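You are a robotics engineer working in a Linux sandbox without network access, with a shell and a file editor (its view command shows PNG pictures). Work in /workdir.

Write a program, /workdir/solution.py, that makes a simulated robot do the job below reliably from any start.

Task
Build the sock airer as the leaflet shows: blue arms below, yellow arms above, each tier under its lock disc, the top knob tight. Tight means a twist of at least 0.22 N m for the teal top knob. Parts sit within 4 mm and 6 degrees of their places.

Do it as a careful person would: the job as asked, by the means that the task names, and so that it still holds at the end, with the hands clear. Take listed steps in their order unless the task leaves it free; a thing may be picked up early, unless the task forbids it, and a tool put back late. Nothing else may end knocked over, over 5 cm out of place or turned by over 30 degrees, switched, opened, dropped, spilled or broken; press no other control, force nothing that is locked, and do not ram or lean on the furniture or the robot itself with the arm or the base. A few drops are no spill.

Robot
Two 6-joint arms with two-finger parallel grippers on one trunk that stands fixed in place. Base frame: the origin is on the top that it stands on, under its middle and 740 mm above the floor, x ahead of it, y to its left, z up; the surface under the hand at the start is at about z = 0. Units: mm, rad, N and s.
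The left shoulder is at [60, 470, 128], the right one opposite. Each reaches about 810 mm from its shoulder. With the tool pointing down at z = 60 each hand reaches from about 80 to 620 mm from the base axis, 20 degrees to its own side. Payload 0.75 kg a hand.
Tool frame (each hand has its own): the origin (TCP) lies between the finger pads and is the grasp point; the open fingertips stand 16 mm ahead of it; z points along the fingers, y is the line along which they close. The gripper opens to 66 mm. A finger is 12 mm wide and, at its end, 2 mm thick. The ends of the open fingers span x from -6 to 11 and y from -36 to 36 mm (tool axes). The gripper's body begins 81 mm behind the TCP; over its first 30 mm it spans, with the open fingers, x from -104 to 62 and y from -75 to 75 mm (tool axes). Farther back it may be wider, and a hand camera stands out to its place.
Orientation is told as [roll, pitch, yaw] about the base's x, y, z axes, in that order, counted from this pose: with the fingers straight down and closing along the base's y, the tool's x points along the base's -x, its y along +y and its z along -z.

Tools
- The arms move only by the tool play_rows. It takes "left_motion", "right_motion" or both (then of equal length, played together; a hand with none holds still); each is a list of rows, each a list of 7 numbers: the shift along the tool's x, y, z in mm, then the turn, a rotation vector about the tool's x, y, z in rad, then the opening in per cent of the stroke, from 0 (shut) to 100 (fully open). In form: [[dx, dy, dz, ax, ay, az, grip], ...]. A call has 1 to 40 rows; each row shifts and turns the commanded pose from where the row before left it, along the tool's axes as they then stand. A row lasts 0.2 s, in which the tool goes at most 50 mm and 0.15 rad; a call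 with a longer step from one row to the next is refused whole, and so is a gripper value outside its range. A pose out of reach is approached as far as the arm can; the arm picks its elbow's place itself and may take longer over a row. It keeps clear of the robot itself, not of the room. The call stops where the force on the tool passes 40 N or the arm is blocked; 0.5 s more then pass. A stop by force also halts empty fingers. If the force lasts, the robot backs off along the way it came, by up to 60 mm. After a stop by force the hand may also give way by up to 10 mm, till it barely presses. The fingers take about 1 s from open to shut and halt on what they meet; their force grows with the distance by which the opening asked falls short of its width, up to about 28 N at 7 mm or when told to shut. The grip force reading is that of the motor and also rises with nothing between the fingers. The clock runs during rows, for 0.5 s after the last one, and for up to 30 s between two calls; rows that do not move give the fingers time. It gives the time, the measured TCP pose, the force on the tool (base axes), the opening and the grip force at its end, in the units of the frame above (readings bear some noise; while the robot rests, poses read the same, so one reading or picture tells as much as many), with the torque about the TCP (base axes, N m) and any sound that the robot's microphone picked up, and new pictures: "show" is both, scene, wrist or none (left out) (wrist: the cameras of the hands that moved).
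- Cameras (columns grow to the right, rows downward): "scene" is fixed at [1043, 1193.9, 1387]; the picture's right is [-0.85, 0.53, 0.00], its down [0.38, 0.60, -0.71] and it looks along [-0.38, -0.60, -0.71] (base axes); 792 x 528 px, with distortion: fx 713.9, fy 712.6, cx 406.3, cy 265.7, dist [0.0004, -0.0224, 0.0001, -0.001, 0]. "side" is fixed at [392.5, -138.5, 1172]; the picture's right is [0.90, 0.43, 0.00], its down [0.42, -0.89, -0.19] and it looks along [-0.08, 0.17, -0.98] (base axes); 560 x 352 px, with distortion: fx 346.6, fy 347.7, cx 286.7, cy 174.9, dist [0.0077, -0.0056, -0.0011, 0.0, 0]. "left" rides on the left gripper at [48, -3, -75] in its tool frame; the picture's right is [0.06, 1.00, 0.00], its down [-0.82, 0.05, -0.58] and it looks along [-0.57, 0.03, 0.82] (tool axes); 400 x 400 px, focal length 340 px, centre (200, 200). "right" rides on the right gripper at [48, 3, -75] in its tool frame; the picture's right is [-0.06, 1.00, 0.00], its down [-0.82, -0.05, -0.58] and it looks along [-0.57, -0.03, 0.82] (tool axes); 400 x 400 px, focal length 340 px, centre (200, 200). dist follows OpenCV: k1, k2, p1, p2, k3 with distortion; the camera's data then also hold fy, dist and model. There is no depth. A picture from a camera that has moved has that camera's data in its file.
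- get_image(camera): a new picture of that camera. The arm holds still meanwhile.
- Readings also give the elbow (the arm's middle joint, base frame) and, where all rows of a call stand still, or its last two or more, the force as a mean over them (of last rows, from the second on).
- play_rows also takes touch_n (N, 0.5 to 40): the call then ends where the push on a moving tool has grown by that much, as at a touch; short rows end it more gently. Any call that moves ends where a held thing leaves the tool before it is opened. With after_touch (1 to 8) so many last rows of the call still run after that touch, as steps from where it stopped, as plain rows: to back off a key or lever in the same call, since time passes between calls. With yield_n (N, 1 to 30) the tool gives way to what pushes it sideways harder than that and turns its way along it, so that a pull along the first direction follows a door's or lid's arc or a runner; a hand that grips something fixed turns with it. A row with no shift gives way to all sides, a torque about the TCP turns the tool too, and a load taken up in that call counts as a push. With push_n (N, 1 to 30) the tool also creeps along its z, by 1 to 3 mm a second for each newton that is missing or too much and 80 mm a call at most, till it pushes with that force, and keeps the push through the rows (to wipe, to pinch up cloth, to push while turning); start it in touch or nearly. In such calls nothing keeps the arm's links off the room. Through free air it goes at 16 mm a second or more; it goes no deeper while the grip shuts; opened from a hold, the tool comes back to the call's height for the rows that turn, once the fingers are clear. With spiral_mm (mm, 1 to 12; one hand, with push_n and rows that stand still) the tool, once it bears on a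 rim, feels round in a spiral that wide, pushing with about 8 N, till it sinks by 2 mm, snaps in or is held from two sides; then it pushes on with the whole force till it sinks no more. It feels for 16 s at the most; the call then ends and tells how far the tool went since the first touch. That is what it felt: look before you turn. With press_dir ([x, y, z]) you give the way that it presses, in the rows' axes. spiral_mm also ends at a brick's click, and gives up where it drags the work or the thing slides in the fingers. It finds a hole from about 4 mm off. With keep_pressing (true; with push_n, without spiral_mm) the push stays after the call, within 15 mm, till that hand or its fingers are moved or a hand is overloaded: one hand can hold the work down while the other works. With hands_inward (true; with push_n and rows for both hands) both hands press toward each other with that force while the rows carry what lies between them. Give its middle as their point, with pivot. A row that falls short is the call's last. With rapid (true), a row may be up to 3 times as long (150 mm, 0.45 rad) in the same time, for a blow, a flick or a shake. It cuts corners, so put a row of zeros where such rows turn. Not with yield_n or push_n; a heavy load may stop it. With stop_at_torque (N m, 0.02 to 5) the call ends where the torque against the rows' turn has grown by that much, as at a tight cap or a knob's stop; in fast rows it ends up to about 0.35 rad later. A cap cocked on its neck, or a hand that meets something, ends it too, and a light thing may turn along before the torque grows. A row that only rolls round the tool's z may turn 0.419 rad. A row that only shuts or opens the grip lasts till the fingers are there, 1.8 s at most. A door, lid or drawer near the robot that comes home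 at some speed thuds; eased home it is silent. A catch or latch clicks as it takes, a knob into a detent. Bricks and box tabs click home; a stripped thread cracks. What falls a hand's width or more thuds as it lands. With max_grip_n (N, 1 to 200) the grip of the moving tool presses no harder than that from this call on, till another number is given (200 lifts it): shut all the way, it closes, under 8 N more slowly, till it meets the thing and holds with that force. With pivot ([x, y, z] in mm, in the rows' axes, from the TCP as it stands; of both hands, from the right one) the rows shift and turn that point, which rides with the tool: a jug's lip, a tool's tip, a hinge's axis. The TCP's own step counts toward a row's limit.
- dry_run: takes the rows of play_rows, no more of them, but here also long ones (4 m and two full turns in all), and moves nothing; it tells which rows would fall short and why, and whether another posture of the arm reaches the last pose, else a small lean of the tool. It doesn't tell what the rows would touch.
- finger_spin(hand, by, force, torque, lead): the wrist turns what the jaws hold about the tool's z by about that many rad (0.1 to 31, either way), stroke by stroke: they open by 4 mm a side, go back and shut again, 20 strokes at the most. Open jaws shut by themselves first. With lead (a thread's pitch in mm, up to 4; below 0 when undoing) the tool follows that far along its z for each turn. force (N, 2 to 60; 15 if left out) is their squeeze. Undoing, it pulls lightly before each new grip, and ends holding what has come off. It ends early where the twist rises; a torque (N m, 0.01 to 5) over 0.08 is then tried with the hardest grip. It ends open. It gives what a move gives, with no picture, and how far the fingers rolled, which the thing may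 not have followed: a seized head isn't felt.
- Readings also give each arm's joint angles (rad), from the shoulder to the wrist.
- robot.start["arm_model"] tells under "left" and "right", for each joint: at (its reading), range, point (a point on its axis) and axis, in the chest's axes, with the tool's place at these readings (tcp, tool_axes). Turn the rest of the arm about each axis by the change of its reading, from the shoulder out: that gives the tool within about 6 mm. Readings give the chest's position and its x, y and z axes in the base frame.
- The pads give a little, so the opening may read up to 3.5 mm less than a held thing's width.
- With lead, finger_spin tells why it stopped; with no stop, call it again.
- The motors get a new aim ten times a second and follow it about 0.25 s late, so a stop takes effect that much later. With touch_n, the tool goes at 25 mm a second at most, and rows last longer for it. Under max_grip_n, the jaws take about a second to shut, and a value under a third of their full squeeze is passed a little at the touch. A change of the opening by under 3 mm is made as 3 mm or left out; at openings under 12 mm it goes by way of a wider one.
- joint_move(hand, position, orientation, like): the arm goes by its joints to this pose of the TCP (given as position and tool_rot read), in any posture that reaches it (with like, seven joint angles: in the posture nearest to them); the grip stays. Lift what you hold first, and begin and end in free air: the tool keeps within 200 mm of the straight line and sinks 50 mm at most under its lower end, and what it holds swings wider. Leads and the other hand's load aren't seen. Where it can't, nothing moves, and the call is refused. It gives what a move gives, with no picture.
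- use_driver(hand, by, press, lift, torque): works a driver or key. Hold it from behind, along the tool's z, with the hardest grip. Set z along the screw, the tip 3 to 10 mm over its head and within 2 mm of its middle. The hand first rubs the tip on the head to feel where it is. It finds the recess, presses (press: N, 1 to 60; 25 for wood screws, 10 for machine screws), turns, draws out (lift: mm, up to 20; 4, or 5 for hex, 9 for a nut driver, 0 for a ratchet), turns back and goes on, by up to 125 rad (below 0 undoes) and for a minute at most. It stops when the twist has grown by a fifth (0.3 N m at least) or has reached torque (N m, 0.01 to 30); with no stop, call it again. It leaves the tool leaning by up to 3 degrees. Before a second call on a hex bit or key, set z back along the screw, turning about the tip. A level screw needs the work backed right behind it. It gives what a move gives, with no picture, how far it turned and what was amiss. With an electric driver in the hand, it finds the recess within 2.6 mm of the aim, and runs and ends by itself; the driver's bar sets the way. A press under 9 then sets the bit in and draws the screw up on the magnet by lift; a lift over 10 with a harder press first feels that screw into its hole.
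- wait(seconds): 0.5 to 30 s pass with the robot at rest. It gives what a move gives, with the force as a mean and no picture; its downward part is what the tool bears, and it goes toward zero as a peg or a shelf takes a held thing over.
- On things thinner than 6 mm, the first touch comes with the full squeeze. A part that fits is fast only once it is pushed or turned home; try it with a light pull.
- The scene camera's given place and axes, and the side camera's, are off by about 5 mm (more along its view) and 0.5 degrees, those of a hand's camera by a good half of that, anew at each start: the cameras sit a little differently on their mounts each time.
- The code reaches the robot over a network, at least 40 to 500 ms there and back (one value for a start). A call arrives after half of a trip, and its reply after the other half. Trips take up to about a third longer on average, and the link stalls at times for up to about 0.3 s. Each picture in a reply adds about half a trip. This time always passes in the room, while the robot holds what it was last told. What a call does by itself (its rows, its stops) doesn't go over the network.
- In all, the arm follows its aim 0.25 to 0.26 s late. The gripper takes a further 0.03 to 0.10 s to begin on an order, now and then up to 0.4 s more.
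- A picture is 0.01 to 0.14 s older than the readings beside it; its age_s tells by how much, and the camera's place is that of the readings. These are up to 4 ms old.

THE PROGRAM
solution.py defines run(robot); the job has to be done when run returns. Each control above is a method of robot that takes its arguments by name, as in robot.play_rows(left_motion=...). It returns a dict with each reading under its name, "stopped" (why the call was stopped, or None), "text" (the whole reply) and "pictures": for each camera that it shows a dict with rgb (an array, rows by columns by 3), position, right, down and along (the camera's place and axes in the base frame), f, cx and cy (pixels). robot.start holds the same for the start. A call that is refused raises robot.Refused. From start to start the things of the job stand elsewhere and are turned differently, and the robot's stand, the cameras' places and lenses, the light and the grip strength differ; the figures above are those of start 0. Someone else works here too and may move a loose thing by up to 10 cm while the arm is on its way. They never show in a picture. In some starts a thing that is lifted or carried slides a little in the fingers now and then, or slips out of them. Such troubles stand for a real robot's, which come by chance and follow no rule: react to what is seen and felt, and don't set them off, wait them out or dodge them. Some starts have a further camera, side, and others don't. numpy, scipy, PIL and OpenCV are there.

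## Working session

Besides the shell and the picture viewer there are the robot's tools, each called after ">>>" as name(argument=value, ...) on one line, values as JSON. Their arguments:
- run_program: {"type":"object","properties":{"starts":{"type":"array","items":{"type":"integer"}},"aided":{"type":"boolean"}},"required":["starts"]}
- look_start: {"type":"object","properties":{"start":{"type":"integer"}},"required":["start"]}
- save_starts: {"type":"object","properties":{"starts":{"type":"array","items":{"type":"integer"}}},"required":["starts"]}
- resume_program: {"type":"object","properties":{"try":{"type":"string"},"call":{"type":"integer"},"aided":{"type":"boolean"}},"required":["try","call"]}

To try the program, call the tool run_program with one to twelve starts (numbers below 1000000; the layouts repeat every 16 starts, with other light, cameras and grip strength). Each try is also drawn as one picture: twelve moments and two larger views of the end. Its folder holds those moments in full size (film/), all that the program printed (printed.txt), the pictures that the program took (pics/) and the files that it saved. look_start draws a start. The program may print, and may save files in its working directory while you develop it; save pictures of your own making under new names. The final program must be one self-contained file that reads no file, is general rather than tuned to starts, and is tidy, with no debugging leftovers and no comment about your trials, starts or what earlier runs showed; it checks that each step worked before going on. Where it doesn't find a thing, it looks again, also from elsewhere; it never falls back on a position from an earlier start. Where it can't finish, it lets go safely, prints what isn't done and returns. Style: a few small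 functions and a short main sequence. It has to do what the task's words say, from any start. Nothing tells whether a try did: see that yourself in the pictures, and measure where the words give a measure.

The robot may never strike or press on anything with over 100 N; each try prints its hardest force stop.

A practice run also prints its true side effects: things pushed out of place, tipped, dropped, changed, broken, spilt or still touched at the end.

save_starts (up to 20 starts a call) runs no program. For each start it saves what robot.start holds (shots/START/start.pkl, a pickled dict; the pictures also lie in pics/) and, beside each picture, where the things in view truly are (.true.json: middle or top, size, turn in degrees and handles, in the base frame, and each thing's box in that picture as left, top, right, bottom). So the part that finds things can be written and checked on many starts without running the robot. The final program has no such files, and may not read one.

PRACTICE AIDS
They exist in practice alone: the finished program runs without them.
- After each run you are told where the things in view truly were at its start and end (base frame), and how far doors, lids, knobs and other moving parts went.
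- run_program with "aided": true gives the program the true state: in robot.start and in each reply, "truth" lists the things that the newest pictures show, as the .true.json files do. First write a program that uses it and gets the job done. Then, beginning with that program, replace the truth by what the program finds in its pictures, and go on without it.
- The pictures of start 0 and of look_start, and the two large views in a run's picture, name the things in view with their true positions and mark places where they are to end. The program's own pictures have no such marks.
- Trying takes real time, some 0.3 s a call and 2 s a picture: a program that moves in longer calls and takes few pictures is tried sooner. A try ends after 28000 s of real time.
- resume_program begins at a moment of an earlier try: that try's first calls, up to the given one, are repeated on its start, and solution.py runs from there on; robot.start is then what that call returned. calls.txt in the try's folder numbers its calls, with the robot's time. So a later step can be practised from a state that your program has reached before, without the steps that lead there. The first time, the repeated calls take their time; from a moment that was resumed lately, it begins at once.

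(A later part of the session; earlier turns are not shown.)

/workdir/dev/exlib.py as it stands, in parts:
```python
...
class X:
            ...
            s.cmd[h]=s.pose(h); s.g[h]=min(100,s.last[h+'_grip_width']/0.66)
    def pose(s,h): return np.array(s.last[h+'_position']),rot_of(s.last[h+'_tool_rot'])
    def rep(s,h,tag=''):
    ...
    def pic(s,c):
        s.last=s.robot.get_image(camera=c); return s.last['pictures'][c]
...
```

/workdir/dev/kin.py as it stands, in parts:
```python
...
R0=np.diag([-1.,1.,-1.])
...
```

>>> run_program(starts=[3,8,12], aided=true)

```text
start 3: the program ran to its end; ended at 95 s after 81 calls; force stops 0; side effects: none; picture: runs/005_start3/film.png
truly, at the start (base frame, mm): airer foot middle [222.0, 1.0, 31.0], turned 180.0 degrees; teal drip dish middle [-1.0, -184.0, 15.0], turned 82.0 degrees; long airer pole middle [-16.0, 110.0, 111.0], turned 75.0 degrees; white hub middle [375.0, -45.0, 12.0], turned 153.0 degrees; long blue arm middle [380.0, -209.0, 33.0], turned 112.0 degrees; long blue arm middle [339.0, -225.0, 33.0], turned 112.0 degrees; long blue arm middle [299.0, -242.0, 33.0], turned 112.0 degrees; long blue arm middle [258.0, -258.0, 33.0], turned 112.0 degrees; long blue arm middle [217.0, -274.0, 33.0], turned 112.0 degrees; long blue arm middle [176.0, -291.0, 33.0], turned 112.0 degrees; grey lock disc middle [365.0, 53.0, 5.0], turned 77.0 degrees; short airer pole middle [2.0, 178.0, 88.0], turned 75.0 degrees; white hub middle [378.0, 150.0, 12.0], turned 62.0 degrees; short yellow arm middle [318.0, 358.0, 33.0], turned 107.0 degrees; short yellow arm middle [276.0, 345.0, 33.0], turned 107.0 degrees; short yellow arm middle [233.0, 333.0, 33.0], turned 107.0 degrees
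truly, at the end (base frame, mm): airer foot middle [222.0, 1.0, 31.0], turned 180.0 degrees; teal drip dish middle [-1.0, -184.0, 15.0], turned 82.0 degrees; long airer pole middle [-16.0, 110.0, 111.0], turned 75.0 degrees; white hub middle [375.0, -45.0, 12.0], turned 153.0 degrees; long blue arm middle [380.0, -209.0, 33.0], turned 112.0 degrees; long blue arm middle [339.0, -225.0, 33.0], turned 112.0 degrees; long blue arm middle [299.0, -242.0, 33.0], turned 112.0 degrees; long blue arm middle [258.0, -258.0, 33.0], turned 112.0 degrees; long blue arm middle [217.0, -274.0, 33.0], turned 112.0 degrees; long blue arm middle [176.0, -291.0, 33.0], turned 112.0 degrees; grey lock disc middle [365.0, 53.0, 5.0], turned 77.0 degrees; short airer pole middle [2.0, 178.0, 88.0], turned 75.0 degrees; white hub middle [378.0, 150.0, 12.0], turned 62.0 degrees; short yellow arm middle [318.0, 358.0, 33.0], turned 107.0 degrees; short yellow arm middle [276.0, 345.0, 33.0], turned 107.0 degrees; short yellow arm middle [233.0, 333.0, 33.0], turned 107.0 degrees
 246.1] err [  1.218   1.98  -15.588] rerr [-1.596  1.221 -0.587] F [2.2, 6.1, 1.5] T [-0.08, 0.06, -0.04] w 66.0 0.1 None
jm right t 74.1 p [191.7  28.4 249.6] err [ 2.5   -0.291 -9.034] rerr [-1.081 -0.083 -0.123] F [1.1, 1.7, 1.8] T [-0.14, 0.03, 0.01] w 66.0 0.1 None
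mv right t 74.9 p [191.2  31.8 215. ] err [  2.      3.109 -18.634] rerr [-2.     0.755 -0.24 ] F [2.6, 7.4, 2.6] T [-0.07, 0.06, 0.02] w 66.0 0.0 None
     ["right joints allow a turn about the tool's z of: [1.047, -4.887]"]
jm right t 78.1 p [297.5 -88.5 186.2] err [ -0.467   1.224 -13.719] rerr [-1.584  1.08  -0.129] F [2.7, 3.7, 1.5] T [-0.1, 0.07, -0.03] w 66.0 0.1 None
jm right t 79.7 p [ 286.7 -207.1  170.6] err [ 0.173 -0.039 -7.24 ] rerr [-1.132  0.723 -0.086] F [2.6, 2.1, 1.3] T [-0.08, 0.04, -0.02] w 66.0 0.0 None
mv right t 80.6 p [ 284.9 -208.2  152.5] err [-1.627 -1.139 -0.34 ] rerr [-0.53   0.093 -0.05 ] F [0.6, -0.3, 1.0] T [-0.13, 0.04, 0.06] w 66.0 0.1 None
     ["right joints allow a turn about the tool's z of: [4.363, -1.571]"]
jm right t 83.6 p [151.    3.4 172.6] err [ 0.593 -1.963 -7.39 ] rerr [-1.004  0.367 -0.045] F [-0.8, -2.0, 0.5] T [-0.05, 0.04, 0.05] w 66.0 0.1 None
refused it found no way there; nothing moved
jm right t 85.3 p [304.8 -32.7 184.7] err [ 1.892 -2.801 -6.017] rerr [-0.914  0.187  0.295] F [-0.1, -0.8, 0.3] T [-0.1, -0.01, 0.03] w 66.0 0.1 None
mv right t 86.2 p [303.6 -32.1 163. ] err [ 0.692 -2.201 -2.717] rerr [-0.69   0.259  0.27 ] F [0.1, 0.9, 2.1] T [-0.1, 0.06, 0.08] w 66.0 0.0 None
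     ["right joints allow a turn about the tool's z of: [1.222, -4.887]"]
jm right t 88.1 p [208.3 -63.2 149.5] err [-0.481 -1.405 -6.262] rerr [-0.793  0.157 -0.265] F [-1.3, -2.9, -0.7] T [0.1, -0.05, -0.05] w 66.0 0.0 None
jm right t 89.7 p [150.   24.4 158.1] err [ -1.405  -2.495 -21.059] rerr [-3.163  0.679  0.225] F [0.1, 0.4, -1.9] T [-0.12, 0.02, 0.0] w 66.0 0.0 None
mv right t 90.6 p [150.8  25.8 138.3] err [ -0.605  -1.095 -15.859] rerr [-2.231  0.383 -0.094] F [0.9, 5.0, 0.4] T [-0.08, 0.07, -0.01] w 66.0 0.0 None
     ["right joints allow a turn about the tool's z of: [1.745, -4.363]"]
mv right t 91.8 p [150.3  25.7 182.2] err [ -1.105  -1.195 -21.959] rerr [-2.291  0.436  0.024] F [-0.4, 0.8, -1.1] T [0.1, 0.0, -0.02] w 66.0 0.2 None
     ["right joints allow a turn about the tool's z of: [1.571, -4.363]"]
jm right t 94.2 p [ 333.9 -478.7  275.1] err [ 3.9  1.3 -4.9] rerr [0.056 0.802 0.114] F [3.1, 1.0, 1.1] T [0.03, -0.08, -0.01] w 66.0 0.0 None

start 8: the program ran to its end; ended at 102 s after 81 calls; force stops 0; side effects: none; picture: runs/005_start8/film.png
truly, at the start (base frame, mm): airer foot middle [197.0, 31.0, 31.0], turned 87.0 degrees; teal drip dish middle [26.0, -220.0, 15.0], turned 94.0 degrees; long airer pole middle [13.0, 143.0, 111.0], turned 89.0 degrees; white hub middle [411.0, -113.0, 12.0], turned -56.0 degrees; long blue arm middle [406.0, -269.0, 33.0], turned 88.0 degrees; long blue arm middle [362.0, -267.0, 33.0], turned 88.0 degrees; long blue arm middle [318.0, -266.0, 33.0], turned 88.0 degrees; long blue arm middle [274.0, -264.0, 33.0], turned 88.0 degrees; long blue arm middle [230.0, -262.0, 33.0], turned 88.0 degrees; long blue arm middle [186.0, -261.0, 33.0], turned 88.0 degrees; grey lock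 disc middle [408.0, -7.0, 5.0], turned -43.0 degrees; short airer pole middle [14.0, 213.0, 88.0], turned 89.0 degrees; white hub middle [400.0, 112.0, 12.0], turned 144.0 degrees; short yellow arm middle [405.0, 320.0, 33.0], turned 87.0 degrees; short yellow arm middle [361.0, 322.0, 33.0], turned 87.0 degrees; short yellow arm middle [317.0, 324.0, 33.0], turned 87.0 degrees
truly, at the end (base frame, mm): airer foot middle [197.0, 31.0, 31.0], turned 87.0 degrees; teal drip dish middle [26.0, -220.0, 15.0], turned 94.0 degrees; long airer pole middle [13.0, 143.0, 111.0], turned 89.0 degrees; white hub middle [411.0, -113.0, 12.0], turned -56.0 degrees; long blue arm middle [406.0, -269.0, 33.0], turned 88.0 degrees; long blue arm middle [362.0, -267.0, 33.0], turned 88.0 degrees; long blue arm middle [318.0, -266.0, 33.0], turned 88.0 degrees; long blue arm middle [274.0, -264.0, 33.0], turned 88.0 degrees; long blue arm middle [230.0, -262.0, 33.0], turned 88.0 degrees; long blue arm middle [186.0, -261.0, 33.0], turned 88.0 degrees; grey lock disc middle [408.0, -7.0, 5.0], turned -43.0 degrees; short airer pole middle [14.0, 213.0, 88.0], turned 89.0 degrees; white hub middle [400.0, 112.0, 12.0], turned 144.0 degrees; short yellow arm middle [405.0, 320.0, 33.0], turned 87.0 degrees; short yellow arm middle [361.0, 322.0, 33.0], turned 87.0 degrees; short yellow arm middle [317.0, 324.0, 33.0], turned 87.0 degrees
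 ] err [ -0.678   2.824 -14.683] rerr [-1.558  0.876 -0.221] F [2.5, 4.5, 1.1] T [-0.08, 0.11, -0.01] w 66.0 0.1 None
refused it found no way there; nothing moved
jm right t 77.5 p [207.6 -39.8 244.7] err [-0.668  0.244 -6.492] rerr [-1.095  0.176  0.174] F [-3.6, -4.7, -2.3] T [0.03, -0.06, -0.06] w 66.0 0.0 None
mv right t 78.5 p [208.5 -38.2 212.6] err [  0.232   1.844 -13.592] rerr [-1.972  0.947  0.015] F [3.7, 5.3, 1.5] T [-0.04, 0.05, 0.0] w 66.0 0.0 None
     ["right joints allow a turn about the tool's z of: [1.92, -4.014]"]
jm right t 82.0 p [293.2 -26.6 244.2] err [  1.218   2.733 -17.488] rerr [-1.794  0.957 -0.547] F [1.8, 6.4, 1.5] T [-0.05, 0.04, -0.04] w 66.0 0.1 None
jm right t 84.0 p [283.  -55.4 210.4] err [  1.022   3.195 -14.519] rerr [-1.754  0.358  0.361] F [1.7, 4.8, 0.6] T [0.07, -0.09, 0.01] w 66.0 0.0 None
mv right t 84.9 p [282.2 -57.1 186.2] err [  0.222   1.495 -13.719] rerr [-1.948  0.649  0.247] F [2.7, 5.3, 1.3] T [-0.11, 0.03, -0.02] w 66.0 0.0 None
     ["right joints allow a turn about the tool's z of: [3.84, -2.094]"]
jm right t 87.0 p [ 271.8 -172.7  144.3] err [-0.407  0.2   -8.54 ] rerr [-1.408  1.084 -0.013] F [2.6, 3.5, -0.4] T [-0.08, 0.07, 0.01] w 66.0 0.1 None
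jm right t 90.7 p [277.6  -3.2 182.4] err [ 1.546 -3.384 -8.317] rerr [-0.876  0.162  0.046] F [-2.6, -2.8, -1.2] T [-0.01, -0.01, 0.04] w 66.0 0.0 None
mv right t 91.6 p [278.   -1.6 163.5] err [ 1.946 -1.784 -2.217] rerr [-0.457 -0.048 -0.162] F [0.7, 0.1, 0.9] T [-0.08, -0.03, 0.01] w 66.0 0.0 None
     ["right joints allow a turn about the tool's z of: [1.047, -4.887]"]
jm right t 93.9 p [184.3 -34.5 149.3] err [-0.317 -1.528 -6.462] rerr [-0.856  0.275 -0.139] F [-2.8, -4.9, -1.5] T [0.1, -0.01, 0.0] w 66.0 0.1 None
jm right t 96.8 p [368.3 -56.  187.2] err [ -1.288   0.814 -23.194] rerr [-2.362  2.014 -0.093] F [0.8, 1.1, -2.2] T [-0.05, 0.05, -0.01] w 66.0 0.1 None
mv right t 97.7 p [369.1 -55.7 166.2] err [ -0.488   1.114 -19.194] rerr [-1.83   1.583  0.002] F [5.3, 6.3, 1.5] T [-0.03, 0.09, 0.03] w 66.0 0.1 None
     ["right joints allow a turn about the tool's z of: [4.363, -1.571]"]
mv right t 99.2 p [368.4 -57.4 227.3] err [-1.188 -0.586 -8.094] rerr [-0.901  0.454  0.22 ] F [-4.2, -4.8, -2.3] T [0.0, -0.05, -0.01] w 66.0 0.0 None
     ["right joints allow a turn about the tool's z of: [4.363, -1.571]"]
jm right t 101.3 p [ 332.4 -478.9  275.3] err [ 2.4  1.1 -4.7] rerr [0.168 1.204 0.399] F [3.4, -0.1, 1.6] T [0.0, 0.11, 0.02] w 66.0 0.0 None

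start 12: the program ran to its end; ended at 89 s after 80 calls; force stops 0; side effects: none; picture: runs/005_start12/film.png
truly, at the start (base frame, mm): airer foot middle [198.0, -8.0, 31.0], turned 77.0 degrees; teal drip dish middle [23.0, -256.0, 15.0], turned 92.0 degrees; long airer pole middle [106.0, 208.0, 111.0], turned 112.0 degrees; white hub middle [353.0, -86.0, 12.0], turned -86.0 degrees; long blue arm middle [427.0, -307.0, 33.0], turned 86.0 degrees; long blue arm middle [383.0, -304.0, 33.0], turned 86.0 degrees; long blue arm middle [339.0, -301.0, 33.0], turned 86.0 degrees; long blue arm middle [295.0, -298.0, 33.0], turned 86.0 degrees; long blue arm middle [251.0, -295.0, 33.0], turned 86.0 degrees; long blue arm middle [208.0, -292.0, 33.0], turned 86.0 degrees; grey lock disc middle [282.0, 149.0, 5.0], turned -92.0 degrees; short airer pole middle [80.0, 272.0, 88.0], turned 112.0 degrees; white hub middle [401.0, 102.0, 12.0], turned -145.0 degrees; short yellow arm middle [417.0, 259.0, 33.0], turned 86.0 degrees; short yellow arm middle [373.0, 262.0, 33.0], turned 86.0 degrees; short yellow arm middle [329.0, 265.0, 33.0], turned 86.0 degrees
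truly, at the end (base frame, mm): airer foot middle [198.0, -8.0, 31.0], turned 77.0 degrees; teal drip dish middle [23.0, -256.0, 15.0], turned 92.0 degrees; long airer pole middle [106.0, 208.0, 111.0], turned 112.0 degrees; white hub middle [353.0, -86.0, 12.0], turned -86.0 degrees; long blue arm middle [427.0, -307.0, 33.0], turned 86.0 degrees; long blue arm middle [383.0, -304.0, 33.0], turned 86.0 degrees; long blue arm middle [339.0, -301.0, 33.0], turned 86.0 degrees; long blue arm middle [295.0, -298.0, 33.0], turned 86.0 degrees; long blue arm middle [251.0, -295.0, 33.0], turned 86.0 degrees; long blue arm middle [208.0, -292.0, 33.0], turned 86.0 degrees; grey lock disc middle [282.0, 149.0, 5.0], turned -92.0 degrees; short airer pole middle [80.0, 272.0, 88.0], turned 112.0 degrees; white hub middle [401.0, 102.0, 12.0], turned -145.0 degrees; short yellow arm middle [417.0, 259.0, 33.0], turned 86.0 degrees; short yellow arm middle [373.0, 262.0, 33.0], turned 86.0 degrees; short yellow arm middle [329.0, 265.0, 33.0], turned 86.0 degrees
]"]
jm right t 64.7 p [210.1 -76.7 212.5] err [  1.175   1.47  -13.692] rerr [-1.835  0.605 -0.053] F [2.8, 5.2, 2.0] T [-0.11, 0.03, 0.02] w 66.0 0.0 None
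jm right t 67.6 p [293.3 -66.4 272. ] err [  1.281   2.732 -14.688] rerr [-1.613  1.029 -0.22 ] F [2.6, 5.1, 2.1] T [-0.06, 0.09, -0.08] w 66.0 0.0 None
mv right t 68.4 p [292.9 -67.3 247.9] err [  0.881   1.832 -13.788] rerr [-1.877  1.006 -0.12 ] F [2.4, 4.8, 0.9] T [-0.05, 0.07, -0.01] w 66.0 0.1 None
     ["right joints allow a turn about the tool's z of: [4.712, -1.222]"]
jm right t 72.0 p [164.   15.9 226.3] err [ 1.936 -1.007 -7.334] rerr [-0.973  0.008  0.107] F [-1.2, -5.6, -3.5] T [0.09, -0.06, -0.05] w 66.0 0.1 None
jm right t 75.0 p [279.  -96.  211.8] err [ -0.719   2.072 -13.119] rerr [-1.694  1.171 -0.014] F [1.8, 4.2, 1.0] T [-0.08, 0.06, 0.02] w 66.0 0.1 None
mv right t 75.8 p [278.3 -97.  189. ] err [ -1.419   1.072 -10.919] rerr [-1.623  1.136  0.33 ] F [1.7, 4.2, 0.6] T [-0.07, 0.02, -0.03] w 66.0 0.0 None
     ["right joints allow a turn about the tool's z of: [3.84, -2.094]"]
jm right t 77.3 p [ 269.3 -213.9  145.7] err [-0.065 -0.411 -7.14 ] rerr [-1.211  0.894  0.324] F [2.9, 1.5, 1.4] T [-0.07, 0.06, 0.02] w 66.0 0.0 None
jm right t 79.7 p [262.3 -75.5 271.5] err [ 0.587 -0.079 -6.21 ] rerr [-0.761  0.664  0.261] F [-1.6, -4.9, -2.7] T [0.07, -0.02, 0.01] w 66.0 0.0 None
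mv right t 80.5 p [263.8 -72.9 237.6] err [  2.087   2.521 -15.11 ] rerr [-2.238  0.883 -0.099] F [1.6, 6.6, 2.2] T [-0.11, 0.05, -0.04] w 66.0 0.0 None
     ["right joints allow a turn about the tool's z of: [3.84, -2.094]"]
jm right t 83.2 p [277.8 -39.2 149.4] err [  0.073  -0.368 -16.317] rerr [-1.893  0.927  0.371] F [2.3, 3.5, -0.1] T [-0.05, -0.03, 0.05] w 66.0 0.0 None
jm right t 85.0 p [184.5 -72.7 175.1] err [-0.805 -1.149 -5.662] rerr [-0.887  0.545 -0.4  ] F [-1.7, -4.4, -0.7] T [0.08, -0.01, -0.03] w 66.0 0.1 None
mv right t 85.9 p [185.4 -72.  152.9] err [ 0.095 -0.449 -2.862] rerr [-0.679  0.406 -0.225] F [0.0, 0.1, 0.8] T [-0.11, 0.08, 0.06] w 66.0 0.1 None
     ["right joints allow a turn about the tool's z of: [2.443, -3.491]"]
mv right t 87.0 p [185.9 -72.1 195. ] err [  0.595  -0.549 -10.762] rerr [-1.384  0.565 -0.072] F [0.3, -2.0, -1.7] T [0.08, -0.1, -0.03] w 66.0 0.1 None
     ["right joints allow a turn about the tool's z of: [2.269, -3.665]"]
jm right t 89.1 p [ 331.2 -478.8  275.1] err [ 1.2  1.2 -4.9] rerr [ 0.401  1.203 -0.004] F [2.2, 0.8, 1.5] T [0.04, 0.1, -0.01] w 66.0 0.1 None
```

```bash
cd /workdir; ls -la --time-style=full-iso runs/*/log.pkl; ls runs
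```

```text
-rw-r--r-- 1 agent agent 18187360 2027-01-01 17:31:02.735580639 +0000 runs/005_start12/log.pkl
-rw-r--r-- 1 agent agent 18187364 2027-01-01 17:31:05.367580750 +0000 runs/005_start3/log.pkl
-rw-r--r-- 1 agent agent 18187357 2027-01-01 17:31:10.179580953 +0000 runs/005_start8/log.pkl
002_start13
003_start13
004_start13
005_start12
005_start3
005_start8
```

```bash
cd /workdir; cat > dev/crop.py <<'E'
import sys,cv2,numpy as np
# usage: size cols file:cx,cy,half ...
S=int(sys.argv[1]); cols=int(sys.argv[2]); ims=[]
for a in sys.argv[3:]:
    f,b=a.split(':'); cx,cy,h=map(int,b.split(','))
    im=cv2.imread(f); k=S/(2*h)
    M=np.array([[k,0,-(cx-h)*k+(k-1)/2],[0,k,-(cy-h)*k+(k-1)/2]])
    ims.append(cv2.warpAffine(im,M,(S,S),flags=cv2.INTER_CUBIC))
while len(ims)%cols: ims.append(np.zeros_like(ims[0]))
cv2.imwrite('/workdir/tmp/a.png',np.vstack([np.hstack(ims[i:i+cols]) for i in range(0,len(ims),cols)]))
E
P=runs/004_start13/pics; python3 dev/crop.py 500 3 $P/019_right.png:185,190,50 $P/023_right.png:190,205,60 $P/045_right.png:80,150,90 $P/030_right.png:195,185,85 $P/035_right.png:195,262,78 $P/052_right.png:203,230,60
```

```text
(no output)
```

View /workdir/tmp/a.png

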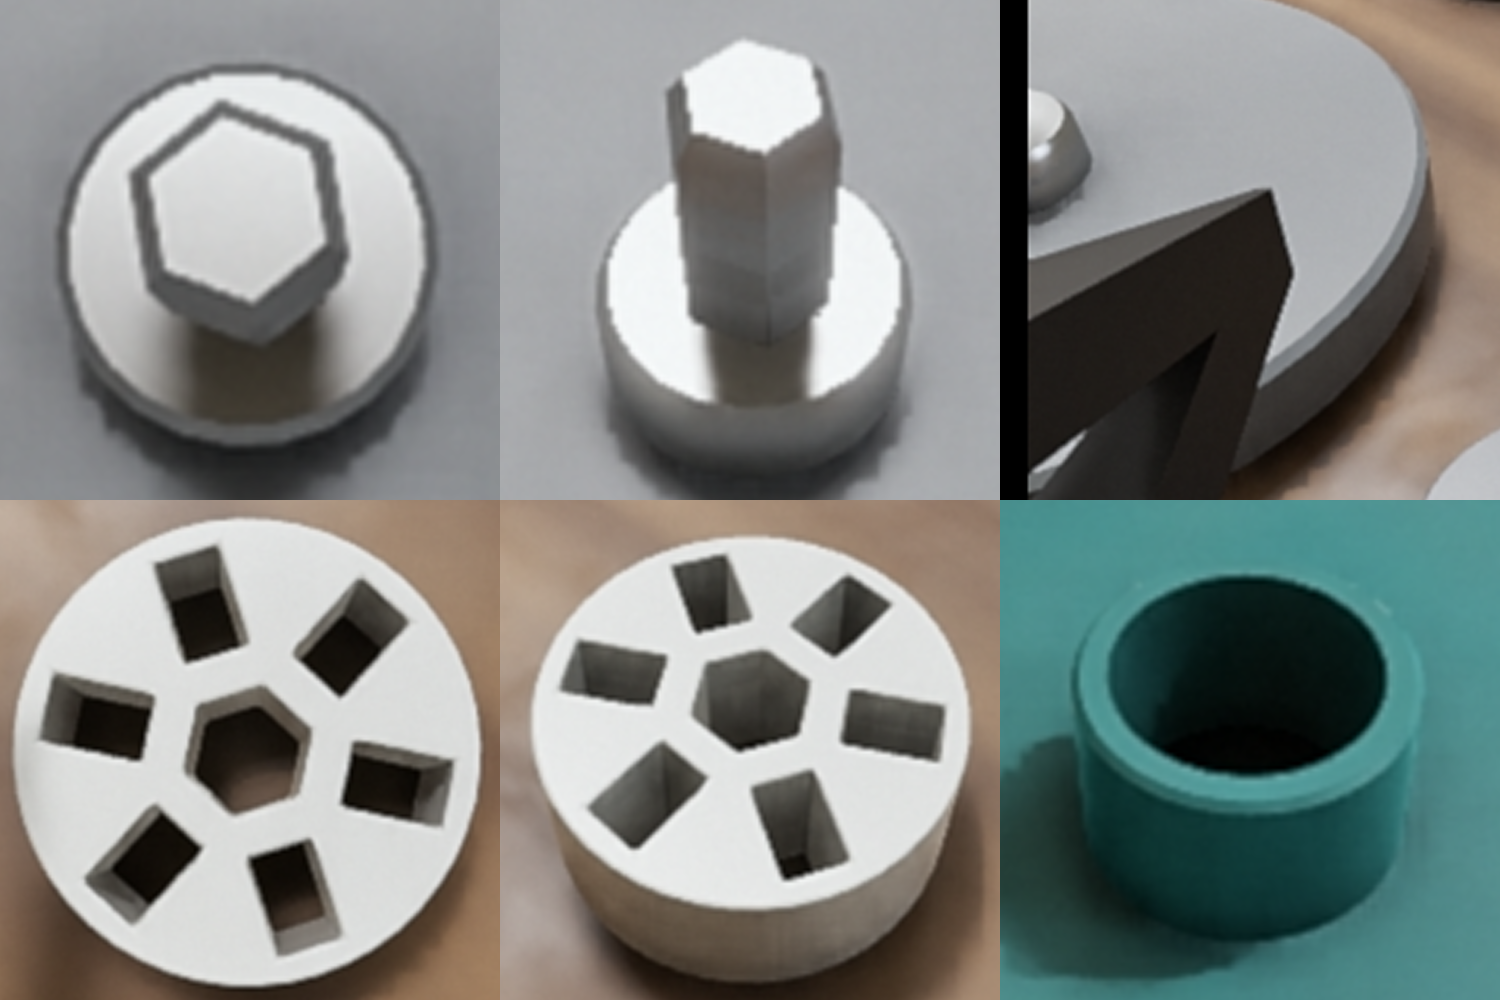

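```bash
cd /workdir/dev; cat > vis0.py <<'E'
import numpy as np, cv2
from scipy.spatial.transform import Rotation as Rot
from scipy.ndimage import map_coordinates
def rv(v): return Rot.from_rotvec(v).as_matrix()
def logr(R): return Rot.from_matrix(R).as_rotvec()
def rz(a): return rv([0,0,a])
def ortho(M):
    u,_,vt=np.linalg.svd(M); return u@vt
def ring(r,z,n=48):
    a=np.arange(n)*2*np.pi/n
    return np.c_[r*np.cos(a),r*np.sin(a),np.full(n,z)],np.c_[-np.sin(a),np.cos(a),np.zeros(n)]
def line(a,b,step=2.5):
    a,b=np.array(a,float),np.array(b,float); L=np.linalg.norm(b-a); n=max(2,int(L/step))
    s=(np.arange(n)+1)/(n+1)
    return a+s[:,None]*(b-a),np.tile((b-a)/L,(n,1))
def loop(pts,step=2.5):
    e=[line(pts[i],pts[(i+1)%len(pts)],step) for i in range(len(pts))]
    return np.vstack([x[0] for x in e]),np.vstack([x[1] for x in e])
def hexagon(af,z,phase=0.):
    a=phase+np.pi/6+np.arange(6)*np.pi/3; r=af/np.sqrt(3)
    return np.c_[r*np.cos(a),r*np.sin(a),np.full(6,z)]
def prism(r,z0,z1,n=24,phase=0.):
    a=phase+np.arange(n)*2*np.pi/n
    if n>6: r=r*np.cos(np.pi/n)
    return np.vstack([np.c_[np.cos(a),np.sin(a),np.zeros(n),np.full(n,r)],[0,0,1,z1],[0,0,-1,-z0]])
def box(lo,hi):
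    return np.vstack([np.c_[np.eye(3),hi],np.c_[-np.eye(3),-np.array(lo,float)]])
def hidden(P,c,solids,shrink=0.15):
    out=np.zeros(len(P),bool); D=c-P
    for S in solids:
        num=S[:,3]-shrink-P@S[:,:3].T; den=D@S[:,:3].T
        den[np.abs(den)<1e-9]=1e-9
        t=num/den
        out|=np.maximum(np.where(den<0,t,0).max(1),0)<np.minimum(np.where(den>0,t,1).min(1),1)
    return out
class Shape:
    def __init__(s,edges,solids=(),tubes=()):
        s.P=np.vstack([e[0] for e in edges]); s.T=np.vstack([e[1] for e in edges]); s.solids=list(solids); s.tubes=list(tubes)
        s.id=np.concatenate([np.full(len(e[0]),i) for i,e in enumerate(edges)])
    def points(s,c):
        P,T,I=[s.P],[s.T],[s.id]
        for k,(r,z0,z1) in enumerate(s.tubes):
            d=np.hypot(*c[:2])
            if d>r:
                for g in (1,-1):
                    a=np.arctan2(c[1],c[0])+g*np.arccos(r/d); xy=[r*np.cos(a),r*np.sin(a)]
                    p,t=line(xy+[z0],xy+[z1],3); P.append(p); T.append(t); I.append(np.full(len(p),100+k))
        return np.vstack(P),np.vstack(T),np.concatenate(I)
class Node:
    def __init__(s,R,p,sp,sr):
        s.R,s.p=np.array(R,float),np.array(p,float); s.R0,s.p0=s.R.copy(),s.p.copy()
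        s.sig=np.r_[np.broadcast_to(sp,3),np.radians(np.broadcast_to(sr,3))]
    def off(s): return np.r_[s.p-s.p0,logr(s.R@s.R0.T)]
    def step(s,d): s.p=s.p+d[:3]; s.R=rv(d[3:])@s.R
class Body(Node):
    def __init__(s,shape,R,p,sp=1e-3,sr=1e-3): super().__init__(R,p,sp,sr); s.shape=shape
class View(Node):
    def __init__(s,pic,sp=10,sr=4):
        super().__init__(ortho(np.array([pic['right'],pic['down'],pic['along']]).T),pic['position'],sp,sr)
        s.rgb=pic['rgb']; s.img=cv2.GaussianBlur(s.rgb.astype(np.float32),(0,0),0.7)
        s.f=np.array([pic['f'],pic.get('fy',pic['f'])]); s.c=np.array([pic['cx'],pic['cy']])-0.5; s.dist=pic.get('dist')
        s.mask=np.zeros(s.rgb.shape[:2],bool)
    def project(s,P):
        X=(P-s.p)@s.R; z=np.maximum(X[...,2:],1); x=X[...,:2]/z
        if s.dist is not None:
            k1,k2,p1,p2,k3=s.dist; r2=(x**2).sum(-1,keepdims=True); a,b=x[...,:1],x[...,1:]
            x=x*(1+k1*r2+k2*r2**2+k3*r2**3)+np.concatenate([2*p1*a*b+p2*(r2+2*a*a),p1*(r2+2*b*b)+2*p2*a*b],-1)
        return x*s.f+s.c
    def outline(s,body,bodies):
        P,T,I=body.shape.points((s.p-body.p)@body.R); P=P@body.R.T+body.p; T=T@body.R.T
        uv=s.project(P); h,w=s.mask.shape
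        ok=(uv[:,0]>2)&(uv[:,0]<w-3)&(uv[:,1]>2)&(uv[:,1]<h-3)&((P-s.p)@s.R[:,2]>20)
        ok[ok]=~s.mask[uv[ok,1].astype(int),uv[ok,0].astype(int)]
        for b in bodies:
            if ok.any(): ok[ok]=~hidden((P[ok]-b.p)@b.R,(s.p-b.p)@b.R,b.shape.solids)
        P,T,uv=P[ok],T[ok],uv[ok]
        t=s.project(P+0.1*T)-uv; t/=np.linalg.norm(t,axis=1,keepdims=True)+1e-9
        return P,uv,np.c_[t[:,1],-t[:,0]],I[ok]
    def sample(s,xy):
        xy=xy.astype(np.float32)
        return cv2.remap(s.img,xy[...,0],xy[...,1],cv2.INTER_LINEAR,borderMode=cv2.BORDER_REPLICATE)
    def edges(s,uv,n,reach):
        k=np.arange(-reach-1,reach+1.01,0.5); t=np.c_[-n[:,1],n[:,0]]
        pr=sum(s.sample(uv[:,None]+k[None,:,None]*n[:,None]+j*t[:,None]) for j in (-1,0,1))/3
        g=np.linalg.norm(pr[:,2:]-pr[:,:-2],axis=2); k=k[1:-1]
        peak=np.zeros_like(g,bool); peak[:,1:-1]=(g[:,1:-1]>=g[:,:-2])&(g[:,1:-1]>g[:,2:])
        sc=np.where(peak,np.sqrt(g)*np.exp(-0.5*(k/reach)**2),0)
        i=np.clip(sc.argmax(1),1,len(k)-2); r=np.arange(len(uv))
        a,b,c=g[r,i-1],g[r,i],g[r,i+1]
        d=k[i]+0.25*np.clip((a-c)/np.minimum(a-2*b+c,-1e-6),-1,1)
        return d,np.clip((b-4)/10,0,1)*(sc[r,i]>0)
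def fit(views,bodies,reaches=(6,4,3,2,2),noise=0.6):
    nodes=views+bodies; N=6*len(nodes)
    for reach in reaches:
        obs=[]
        for vi,v in enumerate(views):
            for bi,b in enumerate(bodies):
                P,uv,n,I=v.outline(b,bodies)
                if len(P)<3: continue
                d,w=v.edges(uv,n,reach)
                obs.append((vi,len(views)+bi,(P-b.p)@b.R,uv+d[:,None]*n,n,w,I))
        for it in range(3):
            H=np.diag(np.concatenate([x.sig for x in nodes])**-2.); rhs=-H@np.concatenate([x.off() for x in nodes]); res=[]
            for vi,bi,L,uv,n,w,I in obs:
                v,b=nodes[vi],nodes[bi]; P=L@b.R.T+b.p; u=v.project(P)
                e=((uv-u)*n).sum(1)
                G=np.stack([((v.project(P+0.01*a)-u)*n).sum(1)*100 for a in np.eye(3)],1)
                J=np.c_[-G,-np.cross(P-v.p,G),G,np.cross(P-b.p,G)]
                W=w/(1+(e/(0.25*reach))**2)**2/noise**2
                ix=np.r_[6*vi:6*vi+6,6*bi:6*bi+6]
                H[np.ix_(ix,ix)]+=J.T@(J*W[:,None]); rhs[ix]+=J.T@(W*e); res.append((vi,bi-len(views),e,w,I,G,P))
            d=np.linalg.solve(H,rhs)
            for i,x in enumerate(nodes): x.step(d[6*i:6*i+6])
    return res,np.linalg.inv(H)
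def slide(v,bodies,span=40):
    o=[v.outline(b,bodies) for b in bodies]; uv=np.vstack([x[1] for x in o]); n=np.vstack([x[2] for x in o])
    im=cv2.GaussianBlur(v.img,(0,0),1.5); gx=cv2.Sobel(im,-1,1,0)/8; gy=cv2.Sobel(im,-1,0,1)/8
    gx[v.mask]=0; gy[v.mask]=0
    s=np.arange(-span,span+1,2); D=np.stack(np.meshgrid(s,s),-1).reshape(-1,2)
    h,w=v.mask.shape; X=np.clip(np.round(uv[None]+D[:,None]).astype(int),0,[w-1,h-1])
    a,b=gx[X[...,1],X[...,0]],gy[X[...,1],X[...,0]]
    on=np.linalg.norm(a*n[:,:1]+b*n[:,1:],axis=2); off=np.linalg.norm(a*n[:,1:]-b*n[:,:1],axis=2)
    sc=(np.minimum(on,10)-np.minimum(off,10)).mean(1); d=D[sc.argmax()]
    v.R=v.R@rv([d[1]/v.f[0],-d[0]/v.f[0],0]); return sc.max()
def draw(v,bodies,k=2,crop=None):
    im=cv2.resize(v.rgb[...,::-1],None,fx=k,fy=k,interpolation=cv2.INTER_CUBIC)
    for b in bodies:
        for u in v.outline(b,bodies)[1]: cv2.circle(im,tuple(np.round(((u+0.5)*k-0.5)*16).astype(int)),14,(0,0,255),-1,cv2.LINE_AA,4)
    return im
def finger_mask(rgb):
    im=cv2.GaussianBlur(rgb,(0,0),1).astype(int); d=((im.max(2)<85)&(im.max(2)-im.min(2)<16)).astype(np.uint8)
    d=cv2.morphologyEx(d,cv2.MORPH_OPEN,np.ones((7,7))); n,l=cv2.connectedComponents(d)
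    keep=set(l[200:,0])|set(l[200:,-1])|set(l[-1,:]); keep.discard(0)
    return cv2.dilate(np.isin(l,list(keep)).astype(np.uint8),np.ones((11,11)))>0
def slots(z,r0=13.0,r1=25.0,w=4.1):
    return [loop(np.array([[r0,-w,z],[r1,-w,z],[r1,w,z],[r0,w,z]])@rz(k*np.pi/3).T) for k in range(6)]
HUB=Shape([ring(28.5,24),loop(hexagon(14.4,24))]+slots(24),[prism(28.5,0,24)],[(28.5,0,24)])
FOOT=Shape([ring(90,18,120),ring(88,20,120),ring(12.2,32,24),loop(hexagon(10.8,62))],[prism(90,0,18,48),prism(88,0,20,48),prism(13,20,31),prism(6.5,30,60,6)],[(13,20,31),(90,0,18)])
DISC=Shape([ring(28.5,10),ring(9.5,10,24)],[prism(29,0,9.5)],[(29,0,10)])
E
cat > cal1.py <<'E'
import pickle,sys
from vis0 import *
np.set_printoptions(precision=2,suppress=True,linewidth=170)
log=pickle.load(open('../runs/005_start12/log.pkl','rb'))
def bodies(tr):
    B=[]
    for t in tr:
        sh={'airer foot':FOOT,'white hub':HUB,'grey lock disc':DISC}.get(t['name'])
        if sh: B.append(Body(sh,rz(np.radians(t['yaw'])),t['centre'][:2]+[0]))
    return B
ims=[]
for r in log[1:29]:
    h=list(r['pictures'])[0]; v=View(r['pictures'][h]); v.mask=finger_mask(v.rgb); B=bodies(log[0]['truth'])
    sc=slide(v,B); res,C=fit([v],B,(10,8,6,4,3,2))
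    e=np.concatenate([x[2] for x in res]); w=np.concatenate([x[3] for x in res])
    o=v.off(); print(h,round(sc,1),o[:3],np.degrees(o[3:]),round(((abs(e)<0.7)*(w>0)).mean(),2),len(e))
    ims.append(draw(v,B))
cv2.imwrite('../tmp/a.png',np.vstack([np.hstack([ims[0],ims[5]]),np.hstack([ims[15],ims[22]])]))
E
python3 cal1.py
```

```text
left 3.4 [-3.34  8.7   1.75] [0.12 0.52 1.19] 0.42 351
left 4.9 [0.81 5.98 1.55] [ 0.45  1.87 -1.66] 0.57 211
left 5.4 [ 8.11  6.87 -0.95] [ 2.4   2.59 -1.25] 0.77 271
left 3.0 [10.98  0.99 -1.23] [1.37 2.64 3.08] 0.55 260
left 2.8 [8.77 7.17 5.66] [ 1.53  4.63 -1.31] 0.55 358
left 3.8 [ 2.56 10.87  0.15] [-0.85  2.21 -1.66] 0.48 303
left 4.8 [ 7.79  3.07 -2.21] [ 3.22  2.47 -1.93] 0.72 581
left 4.6 [6.31 4.3  2.36] [ 0.71  2.03 -3.09] 0.69 449
left 2.8 [-3.99  6.06  1.93] [0.57 0.73 1.69] 0.35 410
left 3.6 [ 4.83 -2.66  5.23] [2.5  2.78 0.45] 0.59 276
left 4.0 [-2.48  5.33 -1.67] [ 1.13  0.2  -2.27] 0.67 264
left 2.5 [11.   11.89  5.4 ] [-1.32  3.7  -3.1 ] 0.42 480
left 4.3 [0.44 4.49 4.82] [ 2.53  1.64 -1.97] 0.63 457
left 3.8 [-1.73  4.21 -1.54] [ 0.98 -0.01  0.59] 0.46 489
right 4.7 [-8.76  4.21 -2.23] [ 0.13 -2.58  0.58] 0.59 312
right 4.9 [-0.31  1.02 -4.45] [ 1.12 -0.58  0.51] 0.66 573
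right 5.3 [-3.    5.05 -6.87] [ 0.13 -1.07  0.46] 0.82 376
right 4.9 [-8.39 -2.52 -6.84] [ 1.93 -2.62 -0.17] 0.68 447
right 5.0 [-8.39 -0.32 -5.81] [ 1.46 -2.2  -0.14] 0.7 476
right 4.8 [-6.77  1.75 -9.54] [ 0.87 -2.05 -0.42] 0.73 431
right 4.6 [-5.89  2.76 -9.87] [ 0.68 -1.75 -0.4 ] 0.77 532
right 5.2 [-5.87  1.04 -5.99] [ 0.85 -1.68  0.66] 0.73 620
right 5.5 [-5.71  2.23 -9.45] [ 0.9  -1.95 -0.34] 0.75 428
right 4.3 [-4.89  3.29 -7.63] [ 0.87 -1.63  0.52] 0.72 407
right 4.6 [-2.21  5.33 -7.52] [ 0.12 -1.69  0.79] 0.7 394
right 5.2 [-6.13  0.4  -8.4 ] [ 1.09 -1.67  0.36] 0.76 479
right 5.7 [-5.17  0.4  -8.33] [ 0.58 -1.92 -0.45] 0.77 320
right 4.7 [-4.5   4.73 -9.01] [ 0.05 -1.31 -0.28] 0.74 346
```

View /workdir/tmp/a.png

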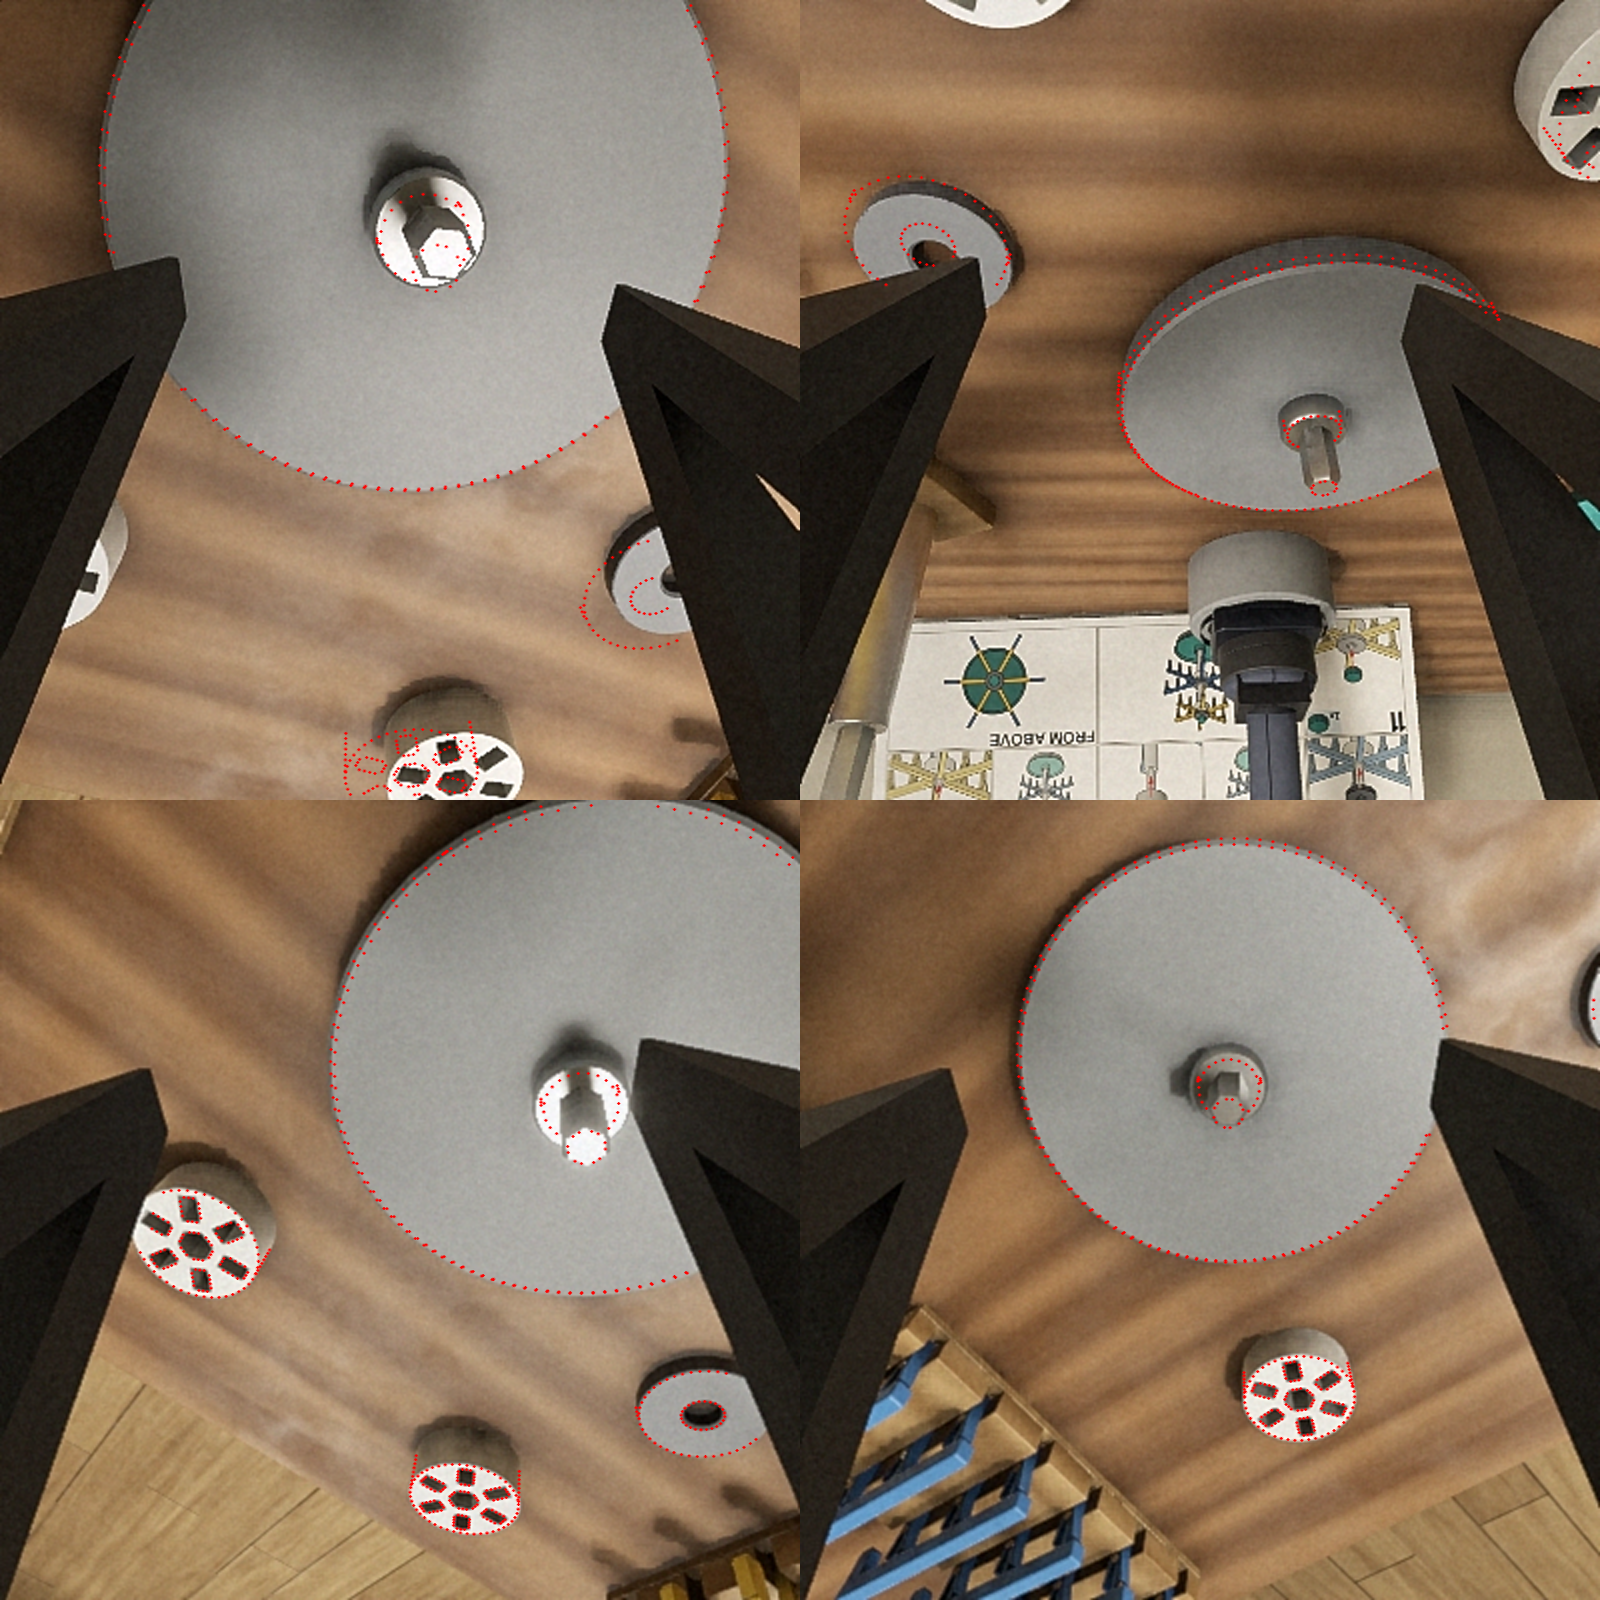

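```bash
cd /workdir/dev; cat >> vis0.py <<'E'
def slide2(v,bodies,span=36,rolls=np.arange(-8,8.1,2)):
    best=None; R=v.R.copy()
    for a in rolls:
        v.R=R@rz(np.radians(a)); s=slide(v,bodies,span)
        if best is None or s>best[0]: best=(s,v.R.copy())
    v.R=best[1]; return best[0]
E
cat > cal2.py <<'E'
import pickle,sys
from vis0 import *
np.set_printoptions(precision=2,suppress=True,linewidth=170)
FOOT=Shape([ring(90,18,120),ring(88,20,120),ring(13.2,32,24),loop(hexagon(10.8,62))],[prism(90,0,18,48),prism(88,0,20,48),prism(14,20,31),prism(6.5,30,60,6)],[(14,20,31),(90,0,18)])
def bodies(tr):
    B=[]
    for t in tr:
        sh={'airer foot':FOOT,'white hub':HUB,'grey lock disc':DISC}.get(t['name'])
        if sh: B.append(Body(sh,rz(np.radians(t['yaw'])),t['centre'][:2]+[0],[.3,.3,1e-3],[1e-3,1e-3,.3]))
    return B
out={}
for st in (3,8,12):
    log=pickle.load(open(f'../runs/005_start{st}/log.pkl','rb'))
    V=[];Rr=[]
    for r in log[1:29]:
        h=list(r['pictures'])[0]; v=View(r['pictures'][h]); v.mask=finger_mask(v.rgb); B=bodies(log[0]['truth'])
        sc=slide2(v,B); res,C=fit([v],B,(10,8,6,4,3,2))
        e=np.concatenate([x[2] for x in res]); w=np.concatenate([x[3] for x in res])
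        q=((abs(e)<0.7)*(w>0)).mean()
        if q>0.55 and len(res)>=2: V.append(v); Rr.append(r)
    B=bodies(log[0]['truth']); res,C=fit(V,B,(3,2,2))
    print(st,len(V),[b.off()[:2] for b in B])
    out[st]=(log[0],V,Rr,B,C)
    acc={}
    for vi,bi,e,w,I,G,P in res:
        b=B[bi]; L=P-b.p; rad=L*[1,1,0]; rad/=np.linalg.norm(rad,axis=1,keepdims=True)
        for i in set(I):
            m=(I==i)&(w>0.5)
            acc.setdefault(({FOOT:'foot',HUB:'hub',DISC:'disc'}[b.shape],min(i,2) if b.shape is HUB and i<100 else i),[]).append(np.c_[(G*rad).sum(1),G[:,2],e][m])
    for k,a in sorted(acc.items()):
        a=np.vstack(a)
        if len(a)<20: continue
        x=np.zeros(2)
        for it in range(10):
            W=1/(1+((a[:,2]-a[:,:2]@x)/0.5)**2); x=np.linalg.solve(a[:,:2].T@(a[:,:2]*W[:,None])+0.01*np.eye(2),a[:,:2].T@(W*a[:,2]))
        print('  ',k,len(a),'dr,dz',x,'mad',np.median(abs(a[:,2]-a[:,:2]@x)).round(2))
pickle.dump({k:(o[0],[(v.R,v.p,v.R0,v.p0) for v in o[1]],[{a:b for a,b in r.items() if a!='pictures'}|{'hand':list(r['pictures'])[0]} for r in o[2]],o[4]) for k,o in out.items()},open('../tmp/cal.pkl','wb'))
E
time python3 cal2.py
```

```text
3 27 [array([1.04, 0.45]), array([-0.6 ,  0.95]), array([-0.12, -0.46]), array([-0.45, -0.87])]
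   ('disc', np.int64(0)) 806 dr,dz [ 0.04 -0.19] mad 0.18
   ('disc', np.int64(1)) 411 dr,dz [-0.31  0.12] mad 0.44
   ('disc', np.int64(100)) 96 dr,dz [-0.8  -0.24] mad 0.34
   ('foot', np.int64(0)) 2111 dr,dz [-0.26  0.22] mad 0.32
   ('foot', np.int64(1)) 2371 dr,dz [0.19 0.18] mad 0.39
   ('foot', np.int64(2)) 342 dr,dz [1.04 0.31] mad 0.55
   ('foot', np.int64(3)) 247 dr,dz [-0.  -0.9] mad 0.5
   ('foot', np.int64(100)) 120 dr,dz [ 0.33 -0.13] mad 0.55
   ('foot', np.int64(101)) 125 dr,dz [-0.17 -0.37] mad 0.31
   ('hub', np.int64(0)) 1294 dr,dz [ 0.2  -0.09] mad 0.17
   ('hub', np.int64(1)) 505 dr,dz [-0.16  0.01] mad 0.12
   ('hub', np.int64(2)) 2318 dr,dz [-0.19 -0.02] mad 0.18
   ('hub', np.int64(100)) 420 dr,dz [ 0.2  -0.94] mad 0.27
8 20 [array([ 0.86, -0.1 ]), array([-0.48,  0.42]), array([0.25, 0.46]), array([-0.57, -0.77])]
   ('disc', np.int64(0)) 525 dr,dz [ 0.06 -0.21] mad 0.17
   ('disc', np.int64(1)) 250 dr,dz [-0.23  0.16] mad 0.48
   ('disc', np.int64(100)) 72 dr,dz [-0.56  0.04] mad 0.3
   ('foot', np.int64(0)) 1787 dr,dz [-0.05 -0.2 ] mad 0.18
   ('foot', np.int64(1)) 1716 dr,dz [0.07 0.23] mad 0.25
   ('foot', np.int64(2)) 289 dr,dz [1.17 0.07] mad 0.31
   ('foot', np.int64(3)) 199 dr,dz [-0.05 -1.74] mad 0.29
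   ('foot', np.int64(100)) 107 dr,dz [0.21 0.05] mad 0.36
   ('foot', np.int64(101)) 117 dr,dz [-0.02 -0.04] mad 0.08
   ('hub', np.int64(0)) 491 dr,dz [ 0.26 -0.03] mad 0.17
   ('hub', np.int64(1)) 183 dr,dz [-0.09 -0.  ] mad 0.13
   ('hub', 2) 847 dr,dz [-0.15 -0.02] mad 0.21
   ('hub', np.int64(100)) 198 dr,dz [0.21 0.18] mad 0.24
12 27 [array([0.58, 0.58]), array([-0.19,  1.11]), array([ 0.12, -1.33]), array([-0.54, -0.47])]
   ('disc', np.int64(0)) 706 dr,dz [ 0.08 -0.19] mad 0.21
   ('disc', np.int64(1)) 357 dr,dz [0.07 0.15] mad 0.44
   ('disc', np.int64(100)) 89 dr,dz [-0.8  -0.03] mad 0.46
   ('foot', np.int64(0)) 2384 dr,dz [-0.12 -0.09] mad 0.31
   ('foot', np.int64(1)) 2476 dr,dz [0.08 0.24] mad 0.28
   ('foot', np.int64(2)) 373 dr,dz [1.16 0.12] mad 0.45
   ('foot', np.int64(3)) 260 dr,dz [ 0.06 -1.15] mad 0.52
   ('foot', np.int64(100)) 131 dr,dz [0.3  0.73] mad 0.44
   ('foot', np.int64(101)) 146 dr,dz [-0.21 -0.11] mad 0.3
   ('hub', np.int64(0)) 1052 dr,dz [ 0.21 -0.09] mad 0.19
   ('hub', np.int64(1)) 427 dr,dz [-0.12  0.01] mad 0.12
   ('hub', 2) 1919 dr,dz [-0.13 -0.02] mad 0.2
   ('hub', np.int64(100)) 377 dr,dz [ 0.11 -0.84] mad 0.31
real	1m10.516s
user	1m2.848s
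sys	0m7.339s
```

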